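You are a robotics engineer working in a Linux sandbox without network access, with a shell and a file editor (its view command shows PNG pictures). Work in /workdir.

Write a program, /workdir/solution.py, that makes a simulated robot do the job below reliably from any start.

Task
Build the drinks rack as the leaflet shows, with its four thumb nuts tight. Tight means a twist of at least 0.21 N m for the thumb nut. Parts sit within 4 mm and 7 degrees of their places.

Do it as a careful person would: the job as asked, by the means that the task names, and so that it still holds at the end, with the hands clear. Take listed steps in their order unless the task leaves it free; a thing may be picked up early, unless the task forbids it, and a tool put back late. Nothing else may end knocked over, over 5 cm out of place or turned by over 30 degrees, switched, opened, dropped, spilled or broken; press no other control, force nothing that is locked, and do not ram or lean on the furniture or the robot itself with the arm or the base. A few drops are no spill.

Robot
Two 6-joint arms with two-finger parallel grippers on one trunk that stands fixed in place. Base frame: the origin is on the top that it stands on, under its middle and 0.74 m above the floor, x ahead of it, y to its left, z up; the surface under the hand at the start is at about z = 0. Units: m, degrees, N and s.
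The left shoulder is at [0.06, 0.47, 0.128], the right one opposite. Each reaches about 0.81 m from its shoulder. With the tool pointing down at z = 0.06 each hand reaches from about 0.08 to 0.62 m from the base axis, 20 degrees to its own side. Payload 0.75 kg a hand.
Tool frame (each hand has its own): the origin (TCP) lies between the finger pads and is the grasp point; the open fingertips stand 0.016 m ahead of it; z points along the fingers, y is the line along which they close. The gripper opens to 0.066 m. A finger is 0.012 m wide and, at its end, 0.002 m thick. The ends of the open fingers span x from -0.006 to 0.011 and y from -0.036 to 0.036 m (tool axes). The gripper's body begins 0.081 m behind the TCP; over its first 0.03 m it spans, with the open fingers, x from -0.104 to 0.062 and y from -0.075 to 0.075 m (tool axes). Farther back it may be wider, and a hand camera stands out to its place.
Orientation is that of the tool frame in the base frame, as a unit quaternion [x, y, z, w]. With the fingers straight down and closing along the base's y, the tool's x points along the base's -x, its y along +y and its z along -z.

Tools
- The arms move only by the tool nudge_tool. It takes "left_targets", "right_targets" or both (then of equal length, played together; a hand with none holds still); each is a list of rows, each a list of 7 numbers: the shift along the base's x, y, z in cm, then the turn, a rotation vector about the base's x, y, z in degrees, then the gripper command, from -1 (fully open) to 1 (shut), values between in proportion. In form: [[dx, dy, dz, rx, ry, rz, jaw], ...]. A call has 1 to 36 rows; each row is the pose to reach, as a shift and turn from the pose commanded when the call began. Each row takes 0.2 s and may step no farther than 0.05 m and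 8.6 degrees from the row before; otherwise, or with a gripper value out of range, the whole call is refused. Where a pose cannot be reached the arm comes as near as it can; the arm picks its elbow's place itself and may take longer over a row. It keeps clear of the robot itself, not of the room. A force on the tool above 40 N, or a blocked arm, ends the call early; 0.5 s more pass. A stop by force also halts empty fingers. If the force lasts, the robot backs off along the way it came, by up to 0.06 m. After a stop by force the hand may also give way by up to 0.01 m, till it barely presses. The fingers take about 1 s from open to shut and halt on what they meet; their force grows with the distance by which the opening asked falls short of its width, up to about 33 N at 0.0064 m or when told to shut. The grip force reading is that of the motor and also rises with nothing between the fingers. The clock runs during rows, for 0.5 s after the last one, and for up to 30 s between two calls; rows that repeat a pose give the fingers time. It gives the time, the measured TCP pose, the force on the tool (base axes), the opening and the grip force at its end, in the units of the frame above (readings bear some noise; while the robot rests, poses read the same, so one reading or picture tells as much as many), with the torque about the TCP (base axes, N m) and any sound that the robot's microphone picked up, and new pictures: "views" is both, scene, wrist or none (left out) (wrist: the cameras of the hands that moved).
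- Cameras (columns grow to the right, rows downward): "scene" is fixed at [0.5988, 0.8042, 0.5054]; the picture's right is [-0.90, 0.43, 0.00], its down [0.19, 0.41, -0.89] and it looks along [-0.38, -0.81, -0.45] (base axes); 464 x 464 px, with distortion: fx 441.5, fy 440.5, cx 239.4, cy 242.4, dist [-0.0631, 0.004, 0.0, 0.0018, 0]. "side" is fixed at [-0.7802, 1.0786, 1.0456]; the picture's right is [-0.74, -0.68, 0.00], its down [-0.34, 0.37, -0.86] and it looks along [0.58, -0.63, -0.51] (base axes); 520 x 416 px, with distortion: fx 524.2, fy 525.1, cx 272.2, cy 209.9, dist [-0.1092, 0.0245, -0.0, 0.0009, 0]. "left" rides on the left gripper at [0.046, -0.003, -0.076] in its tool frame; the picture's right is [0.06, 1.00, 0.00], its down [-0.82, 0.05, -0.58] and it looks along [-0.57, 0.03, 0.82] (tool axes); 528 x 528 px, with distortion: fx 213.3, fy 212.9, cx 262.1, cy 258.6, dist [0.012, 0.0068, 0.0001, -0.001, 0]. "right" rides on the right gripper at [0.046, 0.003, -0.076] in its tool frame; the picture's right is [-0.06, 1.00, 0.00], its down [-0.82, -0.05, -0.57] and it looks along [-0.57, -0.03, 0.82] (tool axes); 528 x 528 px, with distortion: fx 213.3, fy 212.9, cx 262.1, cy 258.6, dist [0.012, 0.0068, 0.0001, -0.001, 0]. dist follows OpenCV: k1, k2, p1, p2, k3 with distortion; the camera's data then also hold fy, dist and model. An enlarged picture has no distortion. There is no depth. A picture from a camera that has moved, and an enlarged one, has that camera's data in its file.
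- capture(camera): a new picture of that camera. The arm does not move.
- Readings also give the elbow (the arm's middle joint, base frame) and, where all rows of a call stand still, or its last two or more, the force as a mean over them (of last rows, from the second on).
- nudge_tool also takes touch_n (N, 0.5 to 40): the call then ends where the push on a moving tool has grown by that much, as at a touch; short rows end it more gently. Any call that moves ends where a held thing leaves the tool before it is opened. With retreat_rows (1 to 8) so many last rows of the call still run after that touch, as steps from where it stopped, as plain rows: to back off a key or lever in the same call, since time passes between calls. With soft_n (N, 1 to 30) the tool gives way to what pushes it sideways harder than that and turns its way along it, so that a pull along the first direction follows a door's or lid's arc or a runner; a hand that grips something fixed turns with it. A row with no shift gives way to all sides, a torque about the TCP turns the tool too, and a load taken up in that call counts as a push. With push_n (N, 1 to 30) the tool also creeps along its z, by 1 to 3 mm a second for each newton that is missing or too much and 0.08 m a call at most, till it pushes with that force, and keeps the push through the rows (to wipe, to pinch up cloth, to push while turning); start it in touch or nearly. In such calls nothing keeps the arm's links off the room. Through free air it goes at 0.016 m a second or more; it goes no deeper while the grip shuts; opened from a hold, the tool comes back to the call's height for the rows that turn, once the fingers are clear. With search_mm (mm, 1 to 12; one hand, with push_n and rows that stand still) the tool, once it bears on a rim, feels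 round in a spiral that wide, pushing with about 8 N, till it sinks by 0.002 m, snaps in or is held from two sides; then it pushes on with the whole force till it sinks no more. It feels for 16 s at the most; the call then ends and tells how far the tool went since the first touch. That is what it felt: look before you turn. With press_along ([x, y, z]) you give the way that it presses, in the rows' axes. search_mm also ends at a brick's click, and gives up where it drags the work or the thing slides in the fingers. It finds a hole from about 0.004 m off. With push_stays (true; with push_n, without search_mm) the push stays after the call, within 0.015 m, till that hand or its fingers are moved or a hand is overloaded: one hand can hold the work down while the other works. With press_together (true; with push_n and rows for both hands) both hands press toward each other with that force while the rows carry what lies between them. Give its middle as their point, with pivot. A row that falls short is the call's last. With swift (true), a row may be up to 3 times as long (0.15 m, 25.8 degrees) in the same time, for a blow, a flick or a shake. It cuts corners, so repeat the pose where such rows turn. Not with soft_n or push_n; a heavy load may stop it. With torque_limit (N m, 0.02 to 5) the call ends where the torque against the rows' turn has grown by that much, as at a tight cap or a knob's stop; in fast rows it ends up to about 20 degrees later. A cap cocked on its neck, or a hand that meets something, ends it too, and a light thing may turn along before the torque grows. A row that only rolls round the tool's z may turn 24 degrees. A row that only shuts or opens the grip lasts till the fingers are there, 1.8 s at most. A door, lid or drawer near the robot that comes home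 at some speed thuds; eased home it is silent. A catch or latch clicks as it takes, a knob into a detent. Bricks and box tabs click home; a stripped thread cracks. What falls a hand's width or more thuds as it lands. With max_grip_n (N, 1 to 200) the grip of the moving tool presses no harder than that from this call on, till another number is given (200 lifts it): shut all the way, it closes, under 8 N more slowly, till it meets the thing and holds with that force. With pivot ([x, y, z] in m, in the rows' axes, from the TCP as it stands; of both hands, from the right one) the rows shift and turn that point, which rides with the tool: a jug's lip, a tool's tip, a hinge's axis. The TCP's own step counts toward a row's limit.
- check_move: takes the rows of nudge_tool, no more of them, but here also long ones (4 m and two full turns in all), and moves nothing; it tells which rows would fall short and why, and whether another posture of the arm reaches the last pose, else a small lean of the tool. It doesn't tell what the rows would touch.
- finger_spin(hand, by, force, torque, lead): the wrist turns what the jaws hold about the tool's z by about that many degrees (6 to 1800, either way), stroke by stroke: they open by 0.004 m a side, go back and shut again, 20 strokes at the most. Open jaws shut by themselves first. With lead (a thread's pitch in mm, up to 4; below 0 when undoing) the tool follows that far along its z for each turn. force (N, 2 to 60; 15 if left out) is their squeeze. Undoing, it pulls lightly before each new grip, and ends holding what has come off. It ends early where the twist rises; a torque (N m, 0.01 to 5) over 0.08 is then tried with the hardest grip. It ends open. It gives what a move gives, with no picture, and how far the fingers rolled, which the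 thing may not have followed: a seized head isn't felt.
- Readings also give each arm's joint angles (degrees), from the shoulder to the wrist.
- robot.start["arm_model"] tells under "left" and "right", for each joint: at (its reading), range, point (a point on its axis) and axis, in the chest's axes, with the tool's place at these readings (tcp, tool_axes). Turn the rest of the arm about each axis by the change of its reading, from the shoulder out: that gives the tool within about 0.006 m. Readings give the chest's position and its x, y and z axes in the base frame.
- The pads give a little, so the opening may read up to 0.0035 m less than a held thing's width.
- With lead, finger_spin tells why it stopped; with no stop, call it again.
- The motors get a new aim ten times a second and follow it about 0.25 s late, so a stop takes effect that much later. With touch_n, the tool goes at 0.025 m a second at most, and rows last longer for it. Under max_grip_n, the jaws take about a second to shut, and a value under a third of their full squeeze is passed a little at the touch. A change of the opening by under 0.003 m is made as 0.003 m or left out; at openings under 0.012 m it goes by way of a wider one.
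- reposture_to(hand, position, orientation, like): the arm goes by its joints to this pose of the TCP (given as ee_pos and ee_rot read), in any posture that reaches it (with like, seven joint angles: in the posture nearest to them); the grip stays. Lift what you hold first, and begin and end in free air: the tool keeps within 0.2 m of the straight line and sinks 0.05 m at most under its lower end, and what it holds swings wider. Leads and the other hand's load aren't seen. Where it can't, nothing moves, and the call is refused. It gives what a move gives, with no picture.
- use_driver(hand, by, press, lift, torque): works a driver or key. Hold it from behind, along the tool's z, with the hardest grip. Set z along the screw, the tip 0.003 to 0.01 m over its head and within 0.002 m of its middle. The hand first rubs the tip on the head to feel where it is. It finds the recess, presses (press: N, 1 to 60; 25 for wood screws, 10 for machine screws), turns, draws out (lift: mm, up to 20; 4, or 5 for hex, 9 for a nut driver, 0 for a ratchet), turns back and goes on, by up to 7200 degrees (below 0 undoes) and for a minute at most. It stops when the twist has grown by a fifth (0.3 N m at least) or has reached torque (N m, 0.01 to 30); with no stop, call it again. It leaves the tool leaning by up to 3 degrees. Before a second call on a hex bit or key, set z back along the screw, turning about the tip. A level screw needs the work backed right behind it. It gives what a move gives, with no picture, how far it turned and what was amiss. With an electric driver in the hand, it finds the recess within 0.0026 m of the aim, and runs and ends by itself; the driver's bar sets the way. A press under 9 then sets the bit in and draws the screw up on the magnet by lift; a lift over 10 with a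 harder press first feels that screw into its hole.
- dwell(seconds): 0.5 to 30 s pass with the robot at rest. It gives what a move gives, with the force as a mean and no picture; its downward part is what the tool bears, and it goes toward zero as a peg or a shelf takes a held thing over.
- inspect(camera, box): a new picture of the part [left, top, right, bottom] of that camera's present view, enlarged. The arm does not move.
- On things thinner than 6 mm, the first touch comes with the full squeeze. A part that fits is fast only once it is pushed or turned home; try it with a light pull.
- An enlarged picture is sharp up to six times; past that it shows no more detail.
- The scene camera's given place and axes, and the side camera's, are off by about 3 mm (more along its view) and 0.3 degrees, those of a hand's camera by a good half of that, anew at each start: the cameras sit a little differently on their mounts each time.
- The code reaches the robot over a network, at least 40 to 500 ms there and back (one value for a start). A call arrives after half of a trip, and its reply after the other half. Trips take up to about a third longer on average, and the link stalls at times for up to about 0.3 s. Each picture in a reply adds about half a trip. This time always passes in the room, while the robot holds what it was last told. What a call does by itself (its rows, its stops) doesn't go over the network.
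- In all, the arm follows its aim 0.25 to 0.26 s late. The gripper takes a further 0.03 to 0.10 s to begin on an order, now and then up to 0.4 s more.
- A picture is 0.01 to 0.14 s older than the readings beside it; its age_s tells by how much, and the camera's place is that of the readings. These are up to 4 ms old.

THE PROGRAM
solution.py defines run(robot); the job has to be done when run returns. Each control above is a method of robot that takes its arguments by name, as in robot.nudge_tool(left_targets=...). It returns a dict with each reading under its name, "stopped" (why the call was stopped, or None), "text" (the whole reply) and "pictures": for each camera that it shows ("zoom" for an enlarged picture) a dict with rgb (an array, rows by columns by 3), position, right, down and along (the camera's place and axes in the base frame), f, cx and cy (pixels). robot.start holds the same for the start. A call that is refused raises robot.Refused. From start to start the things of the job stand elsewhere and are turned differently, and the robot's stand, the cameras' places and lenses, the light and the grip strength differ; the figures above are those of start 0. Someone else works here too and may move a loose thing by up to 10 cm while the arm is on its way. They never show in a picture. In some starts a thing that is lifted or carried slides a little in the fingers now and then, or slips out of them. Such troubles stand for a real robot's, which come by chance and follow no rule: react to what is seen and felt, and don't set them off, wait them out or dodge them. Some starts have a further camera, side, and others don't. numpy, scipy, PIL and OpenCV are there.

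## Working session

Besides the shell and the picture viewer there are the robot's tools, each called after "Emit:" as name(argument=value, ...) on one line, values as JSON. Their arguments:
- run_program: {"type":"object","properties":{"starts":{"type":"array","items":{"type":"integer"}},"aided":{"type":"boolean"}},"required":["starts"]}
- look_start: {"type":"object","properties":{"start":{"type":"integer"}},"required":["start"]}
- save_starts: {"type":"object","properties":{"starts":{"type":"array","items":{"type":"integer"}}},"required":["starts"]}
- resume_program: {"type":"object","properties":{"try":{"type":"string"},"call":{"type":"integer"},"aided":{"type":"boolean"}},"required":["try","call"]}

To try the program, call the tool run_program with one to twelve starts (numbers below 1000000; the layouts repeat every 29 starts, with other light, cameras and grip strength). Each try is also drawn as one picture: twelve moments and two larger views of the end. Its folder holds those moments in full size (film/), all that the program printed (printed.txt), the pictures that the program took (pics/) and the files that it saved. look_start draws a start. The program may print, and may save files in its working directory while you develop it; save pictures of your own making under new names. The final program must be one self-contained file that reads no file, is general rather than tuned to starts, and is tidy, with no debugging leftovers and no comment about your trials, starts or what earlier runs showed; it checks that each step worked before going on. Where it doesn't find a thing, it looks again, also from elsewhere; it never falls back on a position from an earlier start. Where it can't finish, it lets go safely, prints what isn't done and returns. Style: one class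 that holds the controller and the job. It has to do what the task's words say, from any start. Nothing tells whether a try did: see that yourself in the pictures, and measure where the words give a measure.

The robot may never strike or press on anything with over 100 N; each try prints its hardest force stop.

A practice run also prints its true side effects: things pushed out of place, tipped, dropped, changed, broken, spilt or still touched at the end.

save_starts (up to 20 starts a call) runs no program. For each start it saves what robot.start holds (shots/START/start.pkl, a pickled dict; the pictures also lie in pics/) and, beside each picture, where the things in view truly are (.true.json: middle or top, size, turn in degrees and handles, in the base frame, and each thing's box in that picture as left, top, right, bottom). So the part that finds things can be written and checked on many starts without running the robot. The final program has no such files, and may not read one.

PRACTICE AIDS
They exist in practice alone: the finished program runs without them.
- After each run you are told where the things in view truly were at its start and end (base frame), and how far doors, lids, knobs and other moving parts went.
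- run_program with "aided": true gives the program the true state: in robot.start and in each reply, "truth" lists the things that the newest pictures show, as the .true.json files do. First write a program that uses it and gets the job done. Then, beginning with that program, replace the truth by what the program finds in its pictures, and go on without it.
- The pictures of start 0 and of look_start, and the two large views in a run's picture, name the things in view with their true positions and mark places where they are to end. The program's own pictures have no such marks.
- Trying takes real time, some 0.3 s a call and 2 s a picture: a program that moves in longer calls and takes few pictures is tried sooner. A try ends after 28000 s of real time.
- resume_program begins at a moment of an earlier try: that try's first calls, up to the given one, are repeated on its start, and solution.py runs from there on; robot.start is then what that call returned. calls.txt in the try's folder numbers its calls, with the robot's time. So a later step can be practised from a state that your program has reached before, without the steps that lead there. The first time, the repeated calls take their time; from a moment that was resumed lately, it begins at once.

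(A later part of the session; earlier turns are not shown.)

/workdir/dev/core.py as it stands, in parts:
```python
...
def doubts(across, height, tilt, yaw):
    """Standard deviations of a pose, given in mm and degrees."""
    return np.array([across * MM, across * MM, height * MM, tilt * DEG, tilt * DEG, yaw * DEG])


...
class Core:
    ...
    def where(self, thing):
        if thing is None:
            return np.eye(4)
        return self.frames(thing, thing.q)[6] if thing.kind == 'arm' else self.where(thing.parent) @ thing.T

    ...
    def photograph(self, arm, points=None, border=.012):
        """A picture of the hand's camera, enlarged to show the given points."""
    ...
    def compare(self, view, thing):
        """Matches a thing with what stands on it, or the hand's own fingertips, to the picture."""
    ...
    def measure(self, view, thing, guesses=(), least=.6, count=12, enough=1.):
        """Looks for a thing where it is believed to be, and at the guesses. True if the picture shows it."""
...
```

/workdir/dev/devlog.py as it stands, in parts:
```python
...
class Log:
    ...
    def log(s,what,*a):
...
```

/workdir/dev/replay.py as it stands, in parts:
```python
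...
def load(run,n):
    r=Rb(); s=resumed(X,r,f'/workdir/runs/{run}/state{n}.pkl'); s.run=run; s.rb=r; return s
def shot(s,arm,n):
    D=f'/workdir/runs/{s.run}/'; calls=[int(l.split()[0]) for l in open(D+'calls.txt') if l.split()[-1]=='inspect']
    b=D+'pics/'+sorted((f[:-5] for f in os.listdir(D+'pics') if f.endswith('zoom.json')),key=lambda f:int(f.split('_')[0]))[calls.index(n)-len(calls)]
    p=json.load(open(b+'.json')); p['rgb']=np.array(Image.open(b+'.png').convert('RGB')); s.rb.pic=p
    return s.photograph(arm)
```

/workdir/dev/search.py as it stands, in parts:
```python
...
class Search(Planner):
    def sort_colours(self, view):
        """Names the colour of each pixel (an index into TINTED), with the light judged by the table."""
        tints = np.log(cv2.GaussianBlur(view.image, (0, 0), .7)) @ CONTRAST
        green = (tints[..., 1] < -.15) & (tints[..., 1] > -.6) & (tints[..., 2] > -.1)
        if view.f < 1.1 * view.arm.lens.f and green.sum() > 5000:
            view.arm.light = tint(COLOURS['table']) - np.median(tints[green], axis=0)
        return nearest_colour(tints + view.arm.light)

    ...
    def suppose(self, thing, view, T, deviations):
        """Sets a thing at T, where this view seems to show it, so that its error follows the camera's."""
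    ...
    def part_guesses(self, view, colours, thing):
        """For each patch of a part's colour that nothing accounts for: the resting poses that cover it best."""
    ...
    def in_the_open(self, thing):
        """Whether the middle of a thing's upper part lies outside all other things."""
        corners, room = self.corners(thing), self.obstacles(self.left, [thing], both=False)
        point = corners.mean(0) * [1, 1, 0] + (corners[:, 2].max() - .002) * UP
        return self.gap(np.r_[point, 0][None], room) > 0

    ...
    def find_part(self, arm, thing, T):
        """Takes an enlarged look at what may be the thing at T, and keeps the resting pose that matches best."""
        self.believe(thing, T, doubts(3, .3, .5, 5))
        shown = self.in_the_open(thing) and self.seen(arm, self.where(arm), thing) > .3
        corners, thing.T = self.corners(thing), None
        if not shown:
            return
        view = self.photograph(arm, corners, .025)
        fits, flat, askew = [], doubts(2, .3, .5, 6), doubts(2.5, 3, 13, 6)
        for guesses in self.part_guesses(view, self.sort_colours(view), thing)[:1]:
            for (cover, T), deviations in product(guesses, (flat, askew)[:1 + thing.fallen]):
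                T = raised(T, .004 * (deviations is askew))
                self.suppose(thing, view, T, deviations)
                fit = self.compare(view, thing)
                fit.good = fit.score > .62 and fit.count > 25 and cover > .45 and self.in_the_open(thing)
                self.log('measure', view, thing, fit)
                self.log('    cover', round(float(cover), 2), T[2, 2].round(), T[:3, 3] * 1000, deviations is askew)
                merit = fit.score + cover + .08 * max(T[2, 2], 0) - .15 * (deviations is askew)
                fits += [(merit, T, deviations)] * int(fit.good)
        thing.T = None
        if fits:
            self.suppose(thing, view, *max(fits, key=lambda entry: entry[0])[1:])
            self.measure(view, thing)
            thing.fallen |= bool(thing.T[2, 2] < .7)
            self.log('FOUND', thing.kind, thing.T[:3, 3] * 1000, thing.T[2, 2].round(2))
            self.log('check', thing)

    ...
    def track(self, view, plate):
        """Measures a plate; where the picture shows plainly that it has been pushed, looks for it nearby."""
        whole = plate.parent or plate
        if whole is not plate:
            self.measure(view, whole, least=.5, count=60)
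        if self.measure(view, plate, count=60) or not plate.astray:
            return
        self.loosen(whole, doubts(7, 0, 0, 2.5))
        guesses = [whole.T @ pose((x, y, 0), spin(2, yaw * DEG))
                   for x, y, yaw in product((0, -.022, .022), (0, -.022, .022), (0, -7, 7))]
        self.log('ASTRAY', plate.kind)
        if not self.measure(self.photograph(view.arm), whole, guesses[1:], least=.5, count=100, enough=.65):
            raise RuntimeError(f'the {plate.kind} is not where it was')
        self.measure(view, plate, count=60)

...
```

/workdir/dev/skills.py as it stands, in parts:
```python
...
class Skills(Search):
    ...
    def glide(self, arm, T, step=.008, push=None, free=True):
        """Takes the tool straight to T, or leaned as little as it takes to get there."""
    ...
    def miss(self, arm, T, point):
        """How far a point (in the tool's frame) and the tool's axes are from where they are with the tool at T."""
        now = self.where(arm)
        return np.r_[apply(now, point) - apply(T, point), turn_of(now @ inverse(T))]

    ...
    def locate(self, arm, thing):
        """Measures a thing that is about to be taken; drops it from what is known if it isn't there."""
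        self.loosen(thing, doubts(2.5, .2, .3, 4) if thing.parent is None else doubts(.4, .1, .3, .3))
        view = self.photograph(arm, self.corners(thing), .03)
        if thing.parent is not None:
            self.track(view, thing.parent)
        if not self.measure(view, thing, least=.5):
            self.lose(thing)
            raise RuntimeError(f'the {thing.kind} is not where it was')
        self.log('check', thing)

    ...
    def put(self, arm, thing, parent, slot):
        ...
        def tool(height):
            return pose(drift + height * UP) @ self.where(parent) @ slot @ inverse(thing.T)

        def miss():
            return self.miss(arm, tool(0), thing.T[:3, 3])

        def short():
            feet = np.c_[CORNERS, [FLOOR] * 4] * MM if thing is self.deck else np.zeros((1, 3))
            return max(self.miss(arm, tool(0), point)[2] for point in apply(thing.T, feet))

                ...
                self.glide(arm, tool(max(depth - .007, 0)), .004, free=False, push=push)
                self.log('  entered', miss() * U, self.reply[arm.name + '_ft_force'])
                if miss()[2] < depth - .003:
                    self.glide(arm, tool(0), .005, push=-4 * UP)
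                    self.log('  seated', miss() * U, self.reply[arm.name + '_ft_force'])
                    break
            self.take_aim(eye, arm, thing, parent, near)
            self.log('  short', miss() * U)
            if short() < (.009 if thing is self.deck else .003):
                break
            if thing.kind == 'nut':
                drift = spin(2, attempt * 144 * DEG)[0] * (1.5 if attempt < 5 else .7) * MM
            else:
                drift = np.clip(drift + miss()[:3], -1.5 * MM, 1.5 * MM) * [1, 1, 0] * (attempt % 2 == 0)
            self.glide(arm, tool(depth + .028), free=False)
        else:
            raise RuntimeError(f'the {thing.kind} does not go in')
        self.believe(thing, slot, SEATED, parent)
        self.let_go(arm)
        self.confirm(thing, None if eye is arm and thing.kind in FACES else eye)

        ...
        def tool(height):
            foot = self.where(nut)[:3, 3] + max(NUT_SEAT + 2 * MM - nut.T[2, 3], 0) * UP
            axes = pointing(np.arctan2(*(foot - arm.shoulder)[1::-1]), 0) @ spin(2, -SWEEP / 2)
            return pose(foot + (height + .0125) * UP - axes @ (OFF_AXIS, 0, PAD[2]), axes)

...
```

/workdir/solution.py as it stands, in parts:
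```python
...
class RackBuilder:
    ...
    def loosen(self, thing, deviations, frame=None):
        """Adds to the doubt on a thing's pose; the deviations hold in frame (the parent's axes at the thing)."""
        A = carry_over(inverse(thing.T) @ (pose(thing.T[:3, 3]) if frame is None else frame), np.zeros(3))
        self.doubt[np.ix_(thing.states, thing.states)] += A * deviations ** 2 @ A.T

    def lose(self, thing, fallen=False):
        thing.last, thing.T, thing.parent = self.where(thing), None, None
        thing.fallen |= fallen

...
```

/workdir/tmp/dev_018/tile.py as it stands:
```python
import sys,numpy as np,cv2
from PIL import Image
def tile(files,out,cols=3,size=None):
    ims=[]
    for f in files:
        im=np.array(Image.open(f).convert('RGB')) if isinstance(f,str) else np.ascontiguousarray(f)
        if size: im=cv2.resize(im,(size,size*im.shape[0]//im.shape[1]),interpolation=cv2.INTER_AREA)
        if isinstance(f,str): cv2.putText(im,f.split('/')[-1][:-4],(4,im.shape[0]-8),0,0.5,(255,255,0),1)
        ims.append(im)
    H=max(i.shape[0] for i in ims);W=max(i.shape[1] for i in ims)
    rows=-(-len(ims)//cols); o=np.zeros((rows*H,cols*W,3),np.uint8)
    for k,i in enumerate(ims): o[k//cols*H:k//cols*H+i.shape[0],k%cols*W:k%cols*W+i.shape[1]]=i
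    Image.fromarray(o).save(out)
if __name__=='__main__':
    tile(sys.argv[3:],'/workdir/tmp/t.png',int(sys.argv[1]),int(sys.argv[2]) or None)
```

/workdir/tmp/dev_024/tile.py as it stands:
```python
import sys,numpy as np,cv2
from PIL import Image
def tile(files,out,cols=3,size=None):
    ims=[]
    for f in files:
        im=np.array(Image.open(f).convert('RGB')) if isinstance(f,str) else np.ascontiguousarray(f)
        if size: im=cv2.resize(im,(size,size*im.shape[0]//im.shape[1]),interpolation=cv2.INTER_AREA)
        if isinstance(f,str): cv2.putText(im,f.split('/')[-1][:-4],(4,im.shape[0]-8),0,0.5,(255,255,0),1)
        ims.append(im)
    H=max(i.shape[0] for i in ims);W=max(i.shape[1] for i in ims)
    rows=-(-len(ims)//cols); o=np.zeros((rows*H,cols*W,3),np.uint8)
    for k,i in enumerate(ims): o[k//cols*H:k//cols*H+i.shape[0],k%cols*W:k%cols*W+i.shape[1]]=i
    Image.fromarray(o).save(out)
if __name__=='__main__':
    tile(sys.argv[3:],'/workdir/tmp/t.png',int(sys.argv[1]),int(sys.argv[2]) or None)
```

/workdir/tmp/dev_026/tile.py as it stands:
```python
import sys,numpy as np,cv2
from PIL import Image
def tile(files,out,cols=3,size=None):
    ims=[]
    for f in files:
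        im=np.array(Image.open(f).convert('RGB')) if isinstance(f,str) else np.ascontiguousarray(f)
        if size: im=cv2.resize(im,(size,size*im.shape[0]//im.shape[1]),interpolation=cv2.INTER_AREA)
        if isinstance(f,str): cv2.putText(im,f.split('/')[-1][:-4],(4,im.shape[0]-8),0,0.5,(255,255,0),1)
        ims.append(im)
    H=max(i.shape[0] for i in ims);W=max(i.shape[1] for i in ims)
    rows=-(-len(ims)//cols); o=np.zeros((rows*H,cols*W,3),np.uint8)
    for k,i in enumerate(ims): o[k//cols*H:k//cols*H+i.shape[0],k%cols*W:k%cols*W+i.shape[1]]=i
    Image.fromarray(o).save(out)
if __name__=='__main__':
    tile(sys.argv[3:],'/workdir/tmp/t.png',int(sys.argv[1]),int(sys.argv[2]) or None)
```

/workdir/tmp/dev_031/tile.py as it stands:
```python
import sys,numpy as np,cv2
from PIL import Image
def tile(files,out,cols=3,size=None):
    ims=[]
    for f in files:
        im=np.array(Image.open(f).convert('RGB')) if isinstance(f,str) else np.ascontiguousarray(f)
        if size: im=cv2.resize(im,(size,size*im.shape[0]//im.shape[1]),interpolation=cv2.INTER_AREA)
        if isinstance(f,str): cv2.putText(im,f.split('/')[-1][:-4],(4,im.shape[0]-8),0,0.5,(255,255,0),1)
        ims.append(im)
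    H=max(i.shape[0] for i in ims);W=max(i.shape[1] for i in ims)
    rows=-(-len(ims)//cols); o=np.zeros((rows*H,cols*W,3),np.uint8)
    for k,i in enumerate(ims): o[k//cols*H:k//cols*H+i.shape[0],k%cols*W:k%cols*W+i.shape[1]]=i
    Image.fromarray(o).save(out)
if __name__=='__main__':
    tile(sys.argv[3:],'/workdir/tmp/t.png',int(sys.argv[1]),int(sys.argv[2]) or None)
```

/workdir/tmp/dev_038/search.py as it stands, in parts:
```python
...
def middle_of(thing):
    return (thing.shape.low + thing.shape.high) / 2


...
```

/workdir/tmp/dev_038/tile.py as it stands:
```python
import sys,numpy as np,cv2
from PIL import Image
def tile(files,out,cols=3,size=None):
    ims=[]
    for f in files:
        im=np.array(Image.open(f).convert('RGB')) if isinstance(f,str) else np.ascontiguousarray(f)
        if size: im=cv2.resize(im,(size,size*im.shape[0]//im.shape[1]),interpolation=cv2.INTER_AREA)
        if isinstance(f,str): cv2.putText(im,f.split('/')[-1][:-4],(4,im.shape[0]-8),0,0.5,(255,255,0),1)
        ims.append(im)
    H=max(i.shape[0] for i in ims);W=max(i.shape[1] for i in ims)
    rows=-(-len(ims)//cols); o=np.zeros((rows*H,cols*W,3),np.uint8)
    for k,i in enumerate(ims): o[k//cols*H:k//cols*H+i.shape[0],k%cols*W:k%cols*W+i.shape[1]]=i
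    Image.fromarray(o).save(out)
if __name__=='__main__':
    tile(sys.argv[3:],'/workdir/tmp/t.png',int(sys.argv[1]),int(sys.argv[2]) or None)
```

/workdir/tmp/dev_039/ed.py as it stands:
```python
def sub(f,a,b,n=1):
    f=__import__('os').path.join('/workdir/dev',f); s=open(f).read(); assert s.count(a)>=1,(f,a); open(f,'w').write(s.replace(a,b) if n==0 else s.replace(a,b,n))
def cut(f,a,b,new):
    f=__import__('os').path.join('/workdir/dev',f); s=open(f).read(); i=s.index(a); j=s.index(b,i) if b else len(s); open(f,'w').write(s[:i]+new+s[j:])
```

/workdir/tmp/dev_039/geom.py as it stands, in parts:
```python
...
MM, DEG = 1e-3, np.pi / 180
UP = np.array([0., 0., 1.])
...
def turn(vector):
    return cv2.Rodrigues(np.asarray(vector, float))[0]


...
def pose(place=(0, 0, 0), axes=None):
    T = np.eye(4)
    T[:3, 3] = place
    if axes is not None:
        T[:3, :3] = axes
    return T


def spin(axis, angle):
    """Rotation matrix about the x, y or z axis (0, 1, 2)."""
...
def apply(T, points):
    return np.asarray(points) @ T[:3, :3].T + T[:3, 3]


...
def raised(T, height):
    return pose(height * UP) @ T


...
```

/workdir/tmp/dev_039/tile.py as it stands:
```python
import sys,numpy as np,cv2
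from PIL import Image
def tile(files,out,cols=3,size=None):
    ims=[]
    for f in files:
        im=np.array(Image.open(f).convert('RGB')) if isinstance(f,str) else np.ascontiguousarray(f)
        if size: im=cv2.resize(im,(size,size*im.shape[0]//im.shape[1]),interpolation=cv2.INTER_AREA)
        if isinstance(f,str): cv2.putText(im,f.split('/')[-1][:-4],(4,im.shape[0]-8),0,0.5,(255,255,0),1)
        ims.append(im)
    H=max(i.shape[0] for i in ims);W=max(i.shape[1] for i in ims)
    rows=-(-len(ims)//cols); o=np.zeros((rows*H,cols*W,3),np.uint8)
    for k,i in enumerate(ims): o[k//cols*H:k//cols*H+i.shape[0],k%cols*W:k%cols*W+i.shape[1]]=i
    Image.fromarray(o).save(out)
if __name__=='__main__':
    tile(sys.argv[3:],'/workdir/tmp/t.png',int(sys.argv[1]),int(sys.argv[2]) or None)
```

```bash
cd /workdir; cat dev/devlog.py | head -80; n=$(grep -n "PLAN nut" runs/034_start6/out.txt | sed -n 2p | cut -d: -f1); grep -n "PLAN nut\|TROUBLE" runs/034_start6/out.txt | cut -c1-170
```

```text
"""Development logging mix-in."""
from job import *
import pickle,time,os
from PIL import Image
np.set_printoptions(precision=2,suppress=True,linewidth=200)
U=np.array([1000]*3+[1/DEG]*3)
def draw(view,*edges):
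    im=(255*(view.rgb/255.)**.7).astype(np.uint8).copy()
    for e in edges:
        for k,u in enumerate(getattr(e,'at',e.pixels)):
            ok=hasattr(e,'found') and e.found[k]
            cv2.circle(im,tuple(np.round(u*16).astype(int).tolist()),14,(0,255,0) if ok else (255,0,0),-1,cv2.LINE_AA,4)
    return im
class Log:
    out=None; npic=0; save_fits=True
    def say(s,*a):
        if s.out is None: s.out=open('out.txt','w',buffering=1)
        print(f"{s.reply['time_s']:6.1f} #{getattr(s.robot,'calls',0)}",*a,file=s.out)
    def log(s,what,*a):
        if what=='picture': a[0].rgb=a[1]['rgb']
        elif what=='measure':
            view,thing,fit=a
            if not hasattr(view,'n'): s.npic+=1; view.n=s.npic; view.edges=[]
            view.edges.append(fit.edge)
            if fit.count>=12:
                s.say(f'  pic{view.n}',view.arm.name,thing.kind,f'score {fit.score:.2f} n {fit.count} surprise {fit.surprise:.1f}',fit.step*U,'' if fit.good else 'REJECT')
            if s.save_fits: Image.fromarray(draw(view,*view.edges)).save(f'fit{view.n:03d}.jpg',quality=88)
        elif what=='reply':
            arm,r=a
            extra=[l for l in r['text'].split('\n') if l and not l.startswith(('time_s','left_','right_','chest','left joints','right joints','stopped in','head pan')) and 'joints allow' not in l]
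            if r['stopped'] or extra: s.say('  REPLY',arm.name,r['stopped'],extra)
            th=s.held(arm) if hasattr(s,'held') else None
            if th is not None and getattr(s,'spying',0):
                tr=[t for t in s.robot.r.inspect(camera=arm.name,box=[100,20,428,348]).get('truth',[]) if th.kind in t['name']]; s.robot.calls+=1
                T=s.where(arm); c=apply(s.where(th),(th.shape.low+th.shape.high)/2)
                if tr:
                    t=min(tr,key=lambda t:np.linalg.norm(np.array(t['centre'])-c)); s.say('     true in hand',apply(inverse(T),t['centre'])*1000,'tilt',t['tilt'],'w',arm.width,'z',round(t['centre'][2]*1000))
        elif what=='check':
            th=a[0]; T=s.where(th); c=apply(T,(th.shape.low+th.shape.high)/2)
            tr=[t for t in getattr(s.robot,'truth',[]) if th.kind in t['name']]
            if tr:
                t=min(tr,key=lambda t:np.linalg.norm(np.array(t['centre'])-c))
                s.say('  TRUTH',th.kind,'est-true',(c-t['centre'])*1000,'yaw',round((np.degrees(np.arctan2(T[1,0],T[0,0]))-t['yaw']+45)%90-45,1),'tilt',round(np.degrees(np.arccos(min(1,T[2,2]))),1),t.get('tilt'))
        elif what=='step': s.save()
        elif what=='trail':
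            arm,q,d=a
            if getattr(s,'verbose',0): s.say('  trail',arm.name,untwist(links(arm.q)[6]@inverse(links(q)[6]),links(q)[6][:3,3])*U,d,arm.trail[:,1]/DEG)
        else: s.say(what,*a)

class Spy:
    """Passes calls on to the robot and keeps the newest truth."""
    def __init__(s,robot): s.r=robot; s.start=robot.start; s.Refused=robot.Refused; s.truth=robot.start.get('truth',[]); s.calls=0
    def __getattr__(s,name):
        f=getattr(s.r,name)
        def call(**k):
            r=f(**k); s.calls+=1
            if name=='inspect' and 'truth' in r: s.truth=r['truth']
            return r
        return call
def _save(s):
    n=s.robot.calls+getattr(s,'offset',0); s.say('SAVED',n)
    pickle.dump({k:v for k,v in vars(s).items() if k not in('robot','out','grips','troubles')}|{'reply':{k:v for k,v in s.reply.items() if k!='pictures'}},open(f'state{n}.pkl','wb'))
def _load(s,path):
    vars(s).update(pickle.load(open(path,'rb'))); vars(s).setdefault('caution',0); vars(s).setdefault('deck_home',None); s.offset=int(path.split('state')[-1][:-4])
    if len(s.steps)==20:
        s.steps.insert(9,Record(kind='check',parent=s.base,slot=np.eye(4),thing=None,done=s.steps[9].done)); s.steps.append(Record(kind='check',parent=s.deck,slot=np.eye(4),thing=None,done=False))
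    for st in s.steps: vars(st).setdefault('tries',0)
    for t in s.everything:
        t.shape=SHAPES[t.kind]; vars(t).setdefault('errand',None); vars(t).setdefault('fallen',False)
        if t.last is not None and t.last.ndim==1: t.last=pose(t.last)
Log.save=_save; Log.restore=_load
def resumed(cls,robot,path):
    s=cls.__new__(cls); s.robot=Spy(robot); s.restore(path); s.troubles=(RuntimeError,robot.Refused); s.grips={k:grips_for(k) for k in DEPTH}
    return s
def _peek(s,point,name,half=22):
    p=s.robot.start['pictures'].get('scene') or s.robot.capture(camera='scene')['pictures']['scene']
    u=apply(inverse(s.camera_pose(p)),point); u=u[:2]/u[2]; u=u*(1-.063*(u@u))*p['f']+[p['cx'],p['cy']]
    x,y=np.clip(u,half,463-half).astype(int).tolist()
    Image.fromarray(s.robot.inspect(camera='scene',box=[x-half,y-half,x+half,y+half])['pictures']['zoom']['rgb']).save(name+'.png')
Log.peek=_peek
516: 630.7 #365 PLAN nut left left tilt 0 0.028 0.1 False [ 15.46 207.73   0.04] [365.77  73.91 177.77]
619: 978.9 #545 PLAN nut left left tilt 0 0.028 0.0 False [442.57 430.26   0.05] [252.67  75.61 177.85]
706:1097.9 #638 TROUBLE the nut does not go in
716:1115.2 #649 PLAN nut left left tilt 0 0.028 0.0 False [278.84 391.92  -0.1 ] [249.64  76.84 178.51]
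830:1454.7 #854 PLAN nut left left tilt 0 0.028 6.1 True [ 62.46 281.47   0.03] [110.  -0.   0.]
847:1503.1 #885 PLAN nut right right tilt 0 0.028 0.0 False [109.67  -0.21  -1.22] [ 363.18 -214.84  177.95]
851:1530.9 #894 TROUBLE the hand was stopped on its way
852:1536.5 #910 PLAN nut right right tilt 0 0.028 0.1 False [109.95   0.31  -1.38] [ 363.19 -215.    177.92]
972:1921.7 #1123 PLAN nut left left tilt 0 0.028 6.1 True [442.58 431.56  -0.89] [110.  -0.   0.]
989:1971.5 #1148 PLAN nut right right tilt 0 0.028 0.0 False [110.06   0.09  -1.19] [ 250.97 -213.65  178.01]
1286:2619.4 #1499 TROUBLE the arm was stopped on its way
1287:2619.4 #1511 TROUBLE the yellow is out of reach
1288:2619.4 #1523 TROUBLE the yellow is out of reach
1289:2619.4 #1535 TROUBLE the yellow is out of reach
1290:2619.4 #1547 TROUBLE the yellow is out of reach
1291:2619.4 #1559 TROUBLE the yellow is out of reach
1292:2619.4 #1571 TROUBLE the yellow is out of reach
1293:2619.4 #1583 TROUBLE the yellow is out of reach
1294:2619.4 #1595 TROUBLE the yellow is out of reach
1295:2619.4 #1607 TROUBLE the yellow is out of reach
1296:2619.4 #1619 TROUBLE the yellow is out of reach
1297:2619.4 #1631 TROUBLE the yellow is out of reach
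```

```bash
cd /workdir; sed -n 619,740p runs/034_start6/out.txt | grep -v "surprise [0-9.]* \[.*REJECT" | grep "pic.*deck\|TRUTH\|lined\|entered\|short\|placed\|SCREW" | cut -c1-150 | head -70
```

```text
 992.5 #552   lined up [ 0.45 -0.21 -0.06  0.04  0.08  0.08]
1005.5 #559   pic131 left deck score 0.76 n 319 surprise 2.9 [-2.57 -1.82 -2.36 -0.09 -0.36  0.49] 
1010.8 #563   lined up [-0.07 -0.02 -0.95  0.01  0.06  0.04]
1012.3 #564   entered [ 0.43 -0.41  4.09 -0.42 -0.22 -0.06] [1.2, -3.2, 4.4]
1014.3 #565   entered [ 0.46 -0.43  4.09 -0.48 -0.32 -0.06] [-0.2, 1.3, 12.5]
1014.3 #566   pic133 left deck score 0.65 n 329 surprise 1.1 [-0.29  0.16 -0.53 -0.05 -0.01  0.01] 
1014.3 #567   short [ 0.38 -0.8   4.23 -0.72 -0.48 -0.19]
1017.5 #569   pic135 left deck score 0.64 n 330 surprise 1.5 [-0.72 -0.05 -0.59 -0.01 -0.07  0.02] 
1022.5 #573   lined up [-0.1   0.02 -0.77 -0.11  0.01 -0.19]
1024.0 #574   entered [ 0.39 -0.77  4.24 -0.27 -0.03 -0.03] [1.2, -0.8, 10.8]
1025.9 #575   entered [ 0.46 -0.62  4.25 -0.38 -0.23  0.07] [1.4, -2.0, 12.6]
1025.9 #576   pic137 left deck score 0.69 n 332 surprise 2.2 [-0.27  0.02 -0.91 -0.    0.   -0.07] 
1025.9 #577   short [ 0.76 -1.59  3.85 -0.82 -0.48 -0.08]
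1029.0 #579   pic139 left deck score 0.64 n 331 surprise 1.0 [-0.16  0.35  0.05 -0.06 -0.07  0.09] 
1034.2 #583   lined up [ 0.48 -0.    1.3  -0.06  0.03  0.16]
1035.9 #584   entered [ 0.02 -0.18  4.07 -0.7  -0.39  0.06] [3.5, -4.4, 3.7]
1037.8 #585   entered [ 0.49 -0.83  4.05 -0.55 -0.35  0.05] [-1.3, 2.5, 7.9]
1037.8 #586   pic141 left deck score 0.65 n 341 surprise 1.4 [ 0.38  0.2  -0.5   0.02  0.03  0.01] 
1037.8 #587   short [-0.03 -1.57  3.79 -0.71 -0.44 -0.13]
1041.2 #589   pic143 left deck score 0.72 n 329 surprise 2.3 [-1.27 -0.23 -0.52  0.03 -0.12 -0.05] 
1046.2 #593   lined up [-0.1  -0.2  -0.57 -0.1  -0.01  0.2 ]
1047.7 #594   entered [ 0.17 -0.36  3.86 -0.47 -0.19 -0.06] [0.9, -1.9, 9.8]
1049.4 #596   pic145 left deck score 0.66 n 312 surprise 0.9 [-0.31  0.38 -0.05 -0.04 -0.   -0.04] 
1049.4 #597   short [-0.05 -0.84  4.   -0.95 -0.44 -0.14]
1052.5 #599   pic147 left deck score 0.73 n 325 surprise 0.9 [-0.16  0.19 -0.4  -0.03 -0.01  0.01] 
1057.4 #603   lined up [-0.22 -0.5  -0.18 -0.01  0.07 -0.12]
1059.0 #604   entered [-0.15 -0.17  3.66 -0.38 -0.11 -0.06] [1.6, -5.1, 4.2]
1060.7 #606   pic149 left deck score 0.69 n 337 surprise 2.1 [-0.61 -0.28 -0.68  0.07 -0.03 -0.07] 
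1060.7 #607   short [ 0.72 -1.4   3.63 -0.89 -0.46 -0.  ]
1063.8 #609   pic151 left deck score 0.70 n 313 surprise 2.2 [-1.08 -0.37 -0.52  0.04 -0.09 -0.05] 
1068.8 #613   lined up [ 0.1  -0.42 -0.28 -0.13 -0.08  0.  ]
1070.3 #614   entered [ 0.37 -0.66  3.65 -0.4  -0.32 -0.  ] [0.4, -3.4, 6.8]
1072.0 #616   pic153 left deck score 0.66 n 332 surprise 1.1 [ 0.03  0.62 -0.02 -0.09  0.03 -0.02] 
1072.0 #617   short [-0.31 -0.89  4.02 -0.91 -0.57 -0.09]
1075.1 #619   pic155 left deck score 0.73 n 316 surprise 0.5 [-0.01  0.06 -0.21 -0.02  0.01  0.03] 
1080.1 #623   lined up [-0.15  0.46  0.29 -0.06  0.02  0.17]
1081.6 #624   entered [ 0.22  0.18  3.8  -0.18 -0.18 -0.24] [0.5, -0.7, 11.5]
1083.3 #626   pic157 left deck score 0.70 n 325 surprise 1.3 [-0.35  0.15 -0.47  0.   -0.04 -0.07] 
1083.3 #627   short [ 0.53 -0.53  3.7  -0.87 -0.71 -0.1 ]
1086.5 #629   pic159 left deck score 0.70 n 324 surprise 1.5 [-0.81 -0.11 -0.31  0.   -0.07 -0.04] 
1091.5 #633   lined up [ 0.07  0.17 -0.02  0.09 -0.29 -0.06]
1093.0 #634   entered [ 0.12 -0.25  3.7  -0.46 -0.11 -0.05] [0.1, -2.9, 8.1]
1094.7 #636   pic161 left deck score 0.69 n 331 surprise 2.2 [-0.75 -0.24 -0.6   0.07 -0.05 -0.1 ] 
1094.7 #637   short [ 0.67 -1.4   3.69 -0.74 -0.82 -0.13]
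1107.5 #641   entered [ 0.53  0.04  1.94  0.1  -0.05 -0.47] [0.0, 0.6, 1.4]
1109.2 #643   short [-0.52  0.17 -0.29 -0.23  0.05  0.01]
1115.2 #647   placed [-0.06 -0.01 -0.55  0.18 -0.26 -0.27]
1127.3 #656   lined up [ 0.11 -0.61  0.4  -0.24 -0.09 -0.19]
1141.1 #663   pic169 left deck score 0.80 n 400 surprise 2.9 [ 5.19  1.74 -0.2  -0.15  0.01  0.06] 
1146.4 #667   lined up [-0.83 -0.35  1.41 -0.02  0.08 -0.24]
1151.1 #671   lined up [-0.1   0.78  0.02 -0.18  0.06  0.08]
1155.7 #675   lined up [ 0.53  0.39  1.1   0.15 -0.08 -0.08]
1157.4 #676   entered [-0.1  -0.82  2.03 -0.33 -0.11  0.17] [3.4, -5.2, 2.8]
1159.1 #678   pic171 left deck score 0.77 n 598 surprise 0.9 [ 0.4  -0.23 -0.22  0.04 -0.01 -0.03] 
1159.1 #679   short [-0.72 -1.22 -2.4  -0.77 -0.09  0.14]
1166.1 #683   placed [ 0.35 -0.78 -1.96 -0.46 -0.67 -0.18]
1180.0 #690   lined up [ 0.41 -0.22  0.65  0.02 -0.17  0.09]
```

```bash
cd /workdir; cat dev/replay.py; ls runs/043_start16/state*; grep -n "TRUTH nut" runs/043_start16/out.txt | tail -4; sed -n '937,1069p' runs/043_start16/out.txt | grep -v REJECT | cut -c1-160 | grep -v "cover" | head -20; grep -n "^96[0-3]\|^95[3-9]" runs/043_start16/calls.txt | cut -c1-140
```

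```text
"""Offline helpers: a restored state with saved pictures."""
import os; os.environ['OMP_NUM_THREADS']='1'
from devlog import *
import json,sys
class Rb:
    Refused=KeyError; start={}
    def inspect(s,camera,box): return dict(pictures=dict(zoom=s.pic))
    def check_move(s,**k): return dict(text='')
class X(Log,Job):
    save_fits=False
    def say(s,*a): print(*a)
def load(run,n):
    r=Rb(); s=resumed(X,r,f'/workdir/runs/{run}/state{n}.pkl'); s.run=run; s.rb=r; return s
def shot(s,arm,n):
    D=f'/workdir/runs/{s.run}/'; calls=[int(l.split()[0]) for l in open(D+'calls.txt') if l.split()[-1]=='inspect']
    b=D+'pics/'+sorted((f[:-5] for f in os.listdir(D+'pics') if f.endswith('zoom.json')),key=lambda f:int(f.split('_')[0]))[calls.index(n)-len(calls)]
    p=json.load(open(b+'.json')); p['rgb']=np.array(Image.open(b+'.png').convert('RGB')); s.rb.pic=p
    return s.photograph(arm)
runs/043_start16/state1348.pkl
runs/043_start16/state402.pkl
runs/043_start16/state423.pkl
runs/043_start16/state828.pkl
runs/043_start16/state846.pkl
1516.1 #580   pic307 left base score 0.85 n 630 surprise 0.5 [ 0.26 -0.1  -0.13 -0.    0.03  0.07] 
1516.1 #580   pic307 left tray score 0.83 n 115 surprise 0.2 [ 0.13 -0.17 -0.2   0.01  0.    0.01] 
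1521.5 #582   pic308 left base score 0.82 n 238 surprise 0.8 [-0.59  0.1  -0.38 -0.07 -0.04  0.02] 
1529.1 #587   pic311 left base score 0.78 n 548 surprise 0.7 [ 0.19  0.29  0.22 -0.08  0.07  0.  ] 
1529.1 #588   pic312 left nut score 0.79 n 82 surprise 2.5 [ -1.59   0.13  -0.1  -14.97 -15.58 -16.5 ] 
1529.1 #588   pic312 left nut score 0.79 n 82 surprise 2.5 [ -1.59   0.13  -0.1  -14.97 -15.58 -16.5 ] 
1529.1 #588 FOUND nut [407.9   83.15 186.54] 0.45
1534.6 #590   pic313 left nut score 0.62 n 167 surprise 4.6 [-2.18 -1.96  7.87  1.34 -4.34 -1.35] 
1534.6 #590   collar [np.float64(15.699999999999998), np.float64(66.8)]
1534.6 #590 EXAMINED nut [412.71  79.95 180.69] [-0.   -0.87  0.49]
1534.6 #590 PLAN nut left right tilt -35 0.028 17.6 True [412.71  79.95 180.69] [140.  60.   0.]
1541.3 #592 TROUBLE the nut is not where it was
953:953 1486.2 s nudge_tool
954:954 1486.4 s inspect
955:955 1490.7 s nudge_tool
956:956 1496.1 s nudge_tool
957:957 1496.2 s inspect
958:958 1501.9 s nudge_tool
959:959 1505.9 s nudge_tool
960:960 1506.1 s inspect
961:961 1507.6 s inspect
962:962 1510.2 s inspect
963:963 1516.1 s nudge_tool
```

```bash
cd /workdir/dev; cp -r /workdir/dev /workdir/tmp/dev_043; python3 - <<'E'
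from ed import *
sub('search.py','''        fits, flat, askew = [], doubts(2, .3, .5, 6), doubts(2.5, 3, 13, 6)
        for guesses in self.part_guesses(view, self.sort_colours(view), thing)[:1]:
            for (cover, T), deviations in product(guesses, (flat, askew)[:1 + thing.fallen]):
                T = raised(T, .004 * (deviations is askew))
                self.suppose(thing, view, T, deviations)
                fit = self.compare(view, thing)
                fit.good = fit.score > .62 and fit.count > 25 and cover > .45 and self.in_the_open(thing)
                self.log('measure', view, thing, fit)
                self.log('    cover', round(float(cover), 2), T[2, 2].round(), T[:3, 3] * 1000, deviations is askew)
                merit = fit.score + cover + .08 * max(T[2, 2], 0) - .15 * (deviations is askew)
                fits += [(merit, T, deviations)] * int(fit.good)
''','''        fits, flat, askew = [], doubts(2, .3, .5, 6), doubts(2.5, 3, 13, 6)
        leans = [pose(.008 * UP, turn(.6 * spin(2, k * np.pi / 3)[0])) for k in range(6)]
        ways = [(np.eye(4), flat)] + [(lean, askew) for lean in [pose(.004 * UP)] + leans] * thing.fallen
        for guesses in self.part_guesses(view, self.sort_colours(view), thing)[:1]:
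            for (lean, deviations), (cover, T) in product(ways, guesses):
                if lean[2, 2] < 1 and max((entry[0] for entry in fits), default=0) > 1.5:
                    break
                middle = apply(T, middle_of(thing))
                T = pose(middle) @ lean @ pose(-middle) @ T
                self.suppose(thing, view, T, deviations)
                fit = self.compare(view, thing)
                fit.good = fit.score > .62 and fit.count > 25 and cover > .45 and self.in_the_open(thing)
                self.log('measure', view, thing, fit)
                self.log('    cover', round(float(cover), 2), T[:3, 2], T[:3, 3] * 1000, deviations is askew)
                merit = fit.score + cover + .08 * max(T[2, 2], 0) - .15 * (deviations is askew)
                fits += [(merit, T, deviations)] * int(fit.good)
''')
sub('search.py','''        if not self.measure(self.photograph(view.arm), whole, guesses[1:], least=.5, count=100, enough=.65):
            raise RuntimeError(f'the {plate.kind} is not where it was')
''','''        wide = self.photograph(view.arm)
        if not (self.measure(wide, whole, least=.5, count=100)
                or self.measure(wide, whole, guesses[1:], least=.55, count=100, enough=.65)):
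            raise RuntimeError(f'the {plate.kind} is not where it was')
''')
sub('skills.py','''            if short() < (.009 if thing is self.deck else .003):
                break
''','''            tipped = thing.kind == 'nut' and parent is not None and np.linalg.norm(miss()[3:5]) > 5 * DEG
            if short() < (.009 if thing is self.deck else .003) and not tipped:
                break
''')
sub('skills.py','''            self.glide(arm, tool(depth + .028), free=False)
        else:
''','''            self.glide(arm, raised(self.where(arm), .03) if tipped else tool(depth + .028), free=False)
            if tipped:
                raise RuntimeError('the nut has tipped in the fingers')
        else:
''')
E
cat > /tmp/t.py <<'E'
import sys; sys.path.insert(0,'/workdir/dev')
from replay import *
import time
for n in (961,972):
    s=load('043_start16',1348)
    s.rb.pic=None
    nut=[t for t in s.everything if t.kind=='nut' and t.T is None][0]; nut.fallen=True
    import json,os
    for arm in s.arms:
        pass
    arm=s.left
    v=shot(s,arm,n)
    s.measure(v,s.deck)
    out=[]
    s.say=lambda *a: out.append(' '.join(map(str,a)))
    t=time.time()
    s.seen=lambda *a:1
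    s.find_part(arm,nut,pose((.413,.078,.175)))
    print(n,time.time()-t,len(out))
    for a,b in zip(out,out[1:]):
        if 'score' in a and 'REJECT' not in a: print(a,b)
    if nut.T is not None: print(nut.T[:3,2],nut.T[:3,3]*1000)
E
python3 /tmp/t.py
```

```text
  pic487 left deck score 0.91 n 321 surprise 0.6 [ 0.07  0.39  0.02 -0.08  0.1  -0.18] 
961 7.455878257751465 98
  pic488 left nut score 0.81 n 90 surprise 2.6 [-0.66 -4.24  5.95 13.41 13.1  17.  ]      cover 0.73 [ 0.   -0.56  0.83] [413.23  77.95 181.45] True
  pic488 left nut score 0.65 n 104 surprise 1.3 [-2.31 -2.37  0.73 -4.12  0.51  2.35]      cover 0.8 [ 0.08 -0.93  0.36] [409.61  85.7  191.34] True
  pic488 left nut score 0.81 n 90 surprise 2.6 [-0.66 -4.24  5.95 13.41 13.1  17.  ]  FOUND nut [414.9   78.72 176.67] 0.51
[-0.01 -0.86  0.51] [414.9   78.72 176.67]
  pic487 left deck score 0.88 n 323 surprise 0.8 [ 0.09  0.37 -0.42 -0.07 -0.02 -0.16] 
972 6.255654335021973 98
  pic488 left nut score 0.84 n 93 surprise 2.5 [-0.55 -0.6   1.26 18.3  11.86 17.66]      cover 0.66 [ 0.   -0.56  0.83] [411.87  79.   181.48] True
  pic488 left nut score 0.73 n 56 surprise 2.0 [-3.29 -2.22  2.25 -5.02 -4.76 -1.74]      cover 0.72 [ 0.08 -0.93  0.36] [407.76  86.71 191.36] True
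  pic488 left nut score 0.70 n 91 surprise 2.0 [ -2.3   -0.99   2.66 -11.1    1.53   8.85]      cover 0.71 [ 0.23 -0.87  0.43] [406.56  86.26 190.81] True
  pic488 left nut score 0.72 n 74 surprise 1.9 [-3.19 -2.07  2.89  1.67 -0.28 10.12]      cover 0.72 [ 0.17 -0.81  0.56] [406.98  85.78 189.82] True
  pic488 left nut score 0.65 n 92 surprise 2.6 [ -2.33  -1.04   0.77 -10.27   4.08  19.75]      cover 0.71 [ 0.34 -0.78  0.53] [405.63  85.48 190.02] True
  pic488 left nut score 0.84 n 93 surprise 2.5 [-0.55 -0.6   1.26 18.3  11.86 17.66]  FOUND nut [411.56  81.36 182.18] 0.49
[ 0.01 -0.87  0.49] [411.56  81.36 182.18]
```

```bash
cd /workdir; sed -n '1064,1069p' runs/043_start16/out.txt | cut -c1-160; python3 dev/tile.py 3 400 runs/043_start16/fit31[2-4].jpg
```

```text
1534.6 #590   pic313 left nut score 0.62 n 167 surprise 4.6 [-2.18 -1.96  7.87  1.34 -4.34 -1.35] 
1534.6 #590   collar [np.float64(15.699999999999998), np.float64(66.8)]
1534.6 #590 EXAMINED nut [412.71  79.95 180.69] [-0.   -0.87  0.49]
1534.6 #590 PLAN nut left right tilt -35 0.028 17.6 True [412.71  79.95 180.69] [140.  60.   0.]
1541.3 #592   pic314 left nut score 0.50 n 180 surprise 1.6 [ 0.69  0.33  1.49 -0.59 -1.13  0.32] REJECT
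1541.3 #592 TROUBLE the nut is not where it was
```

View /workdir/tmp/t.png

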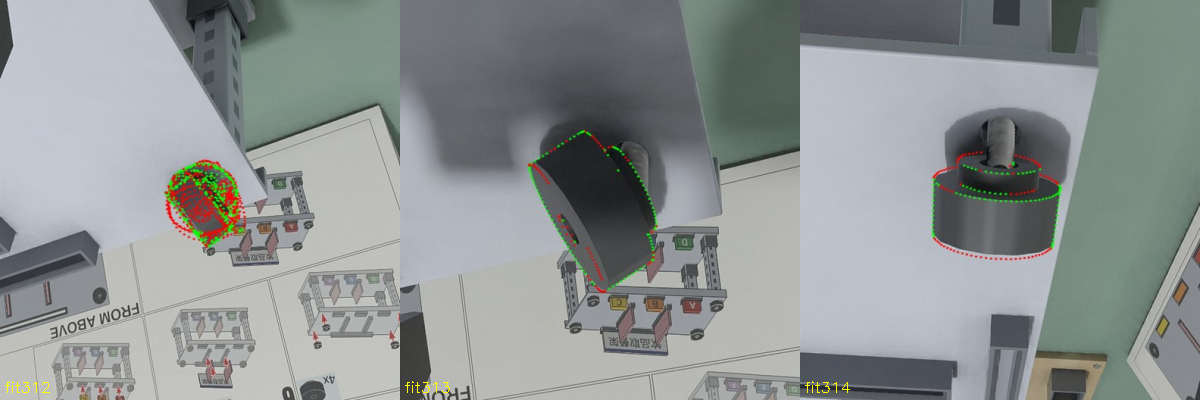

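```bash
cd /workdir/dev; python3 - <<'E'
from ed import *
sub('skills.py','''        self.loosen(thing, doubts(2.5, .2, .3, 4) if thing.parent is None else doubts(.4, .1, .3, .3))
''','''        leaning = np.abs(self.where(thing)[2, :3]).max() < .99
        self.loosen(thing, doubts(2.5, 1.5, 4, 4) if leaning else
                    doubts(2.5, .2, .3, 4) if thing.parent is None else doubts(.4, .1, .3, .3))
''')
sub('skills.py','''        if not self.measure(view, thing, least=.5):
            self.lose(thing)
''','''        if not self.measure(view, thing, least=.45 if leaning else .5):
            self.lose(thing, fallen=leaning)
''')
E
cat build.py brief.sh; cd ..; python3 dev/build.py debug; tail -12 solution.py; df -h /workdir | tail -1; du -sh runs
```

```text
"""build.py final|debug [tail-file] : joins the modules into /workdir/solution.py"""
import sys,re,os
D='/workdir/dev/'; mode=sys.argv[1]; out=os.environ.get('OUT','/workdir/solution.py')
tops,bodies=[],[]
for m in 'geom shapes sight core plan search skills job'.split():
    s=open(D+m+'.py').read(); s=re.sub(r'^from (geom|shapes|sight|core|plan|search|skills) import \*\n','',s,flags=re.M)
    s=re.sub(r'^U = .*\n','',s,flags=re.M)
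    k=re.search(r'^class \w+(\(\w+\))?:\n',s,flags=re.M)
    tops.append((s[:k.start()] if k else s).strip('\n'))
    if k: bodies.append(s[k.end():].strip('\n'))
init=re.match(r'(.*?)\n\n(?=    # ---)',bodies[-1],flags=re.S); bodies[-1]=bodies[-1][init.end():]; bodies.insert(0,init.group(1))
head=open(D+'head.txt').read()
text=head+'\n\n\n'.join(t for t in tops if t)+'\n\n\nclass RackBuilder:\n    """Keeps a picture of the table and of its own errors, and builds the rack step by step."""\n\n'+'\n\n'.join(bodies)+'\n'
if mode=='final':
    text=text.replace("    def log(self, *a):\n        pass\n\n","")
    text=re.sub(r'^ *self\.log\(.*\n','',text,flags=re.M)
    text=re.sub(r'^.*# LOG\n','',text,flags=re.M)
    text+='\n\ndef run(robot):\n    RackBuilder(robot).build()\n'
else:
    text="import os; os.environ['OMP_NUM_THREADS']=os.environ['OPENBLAS_NUM_THREADS']='1'\n"+text+open(D+'devlog.py').read().replace('from job import *','import traceback')+'\nclass X(Log,RackBuilder): pass\ncv2.setNumThreads(1)\n'
    text+=open(sys.argv[2]).read() if len(sys.argv)>2 else '''def run(robot):
    s=X(Spy(robot))
    try: s.build()
    except Exception: s.say(traceback.format_exc()); s.save()
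'''
open(out,'w').write(text)
#!/bin/bash
grep -E "PLAN|GONE|placed|REPLY|Error|TROUBLE|SCREW|in hand False" $1/out.txt | grep -v "None \['[a-z]* joints allow[^']*'\]$" | cut -c1-${2:-170}
    p=s.robot.start['pictures'].get('scene') or s.robot.capture(camera='scene')['pictures']['scene']
    u=apply(inverse(s.camera_pose(p)),point); u=u[:2]/u[2]; u=u*(1-.063*(u@u))*p['f']+[p['cx'],p['cy']]
    x,y=np.clip(u,half,463-half).astype(int).tolist()
    Image.fromarray(s.robot.inspect(camera='scene',box=[x-half,y-half,x+half,y+half])['pictures']['zoom']['rgb']).save(name+'.png')
Log.peek=_peek

class X(Log,RackBuilder): pass
cv2.setNumThreads(1)
def run(robot):
    s=X(Spy(robot))
    try: s.build()
    except Exception: s.say(traceback.format_exc()); s.save()
/dev/vda        252G  7.2G   74G   9% /
4.6G	runs
```

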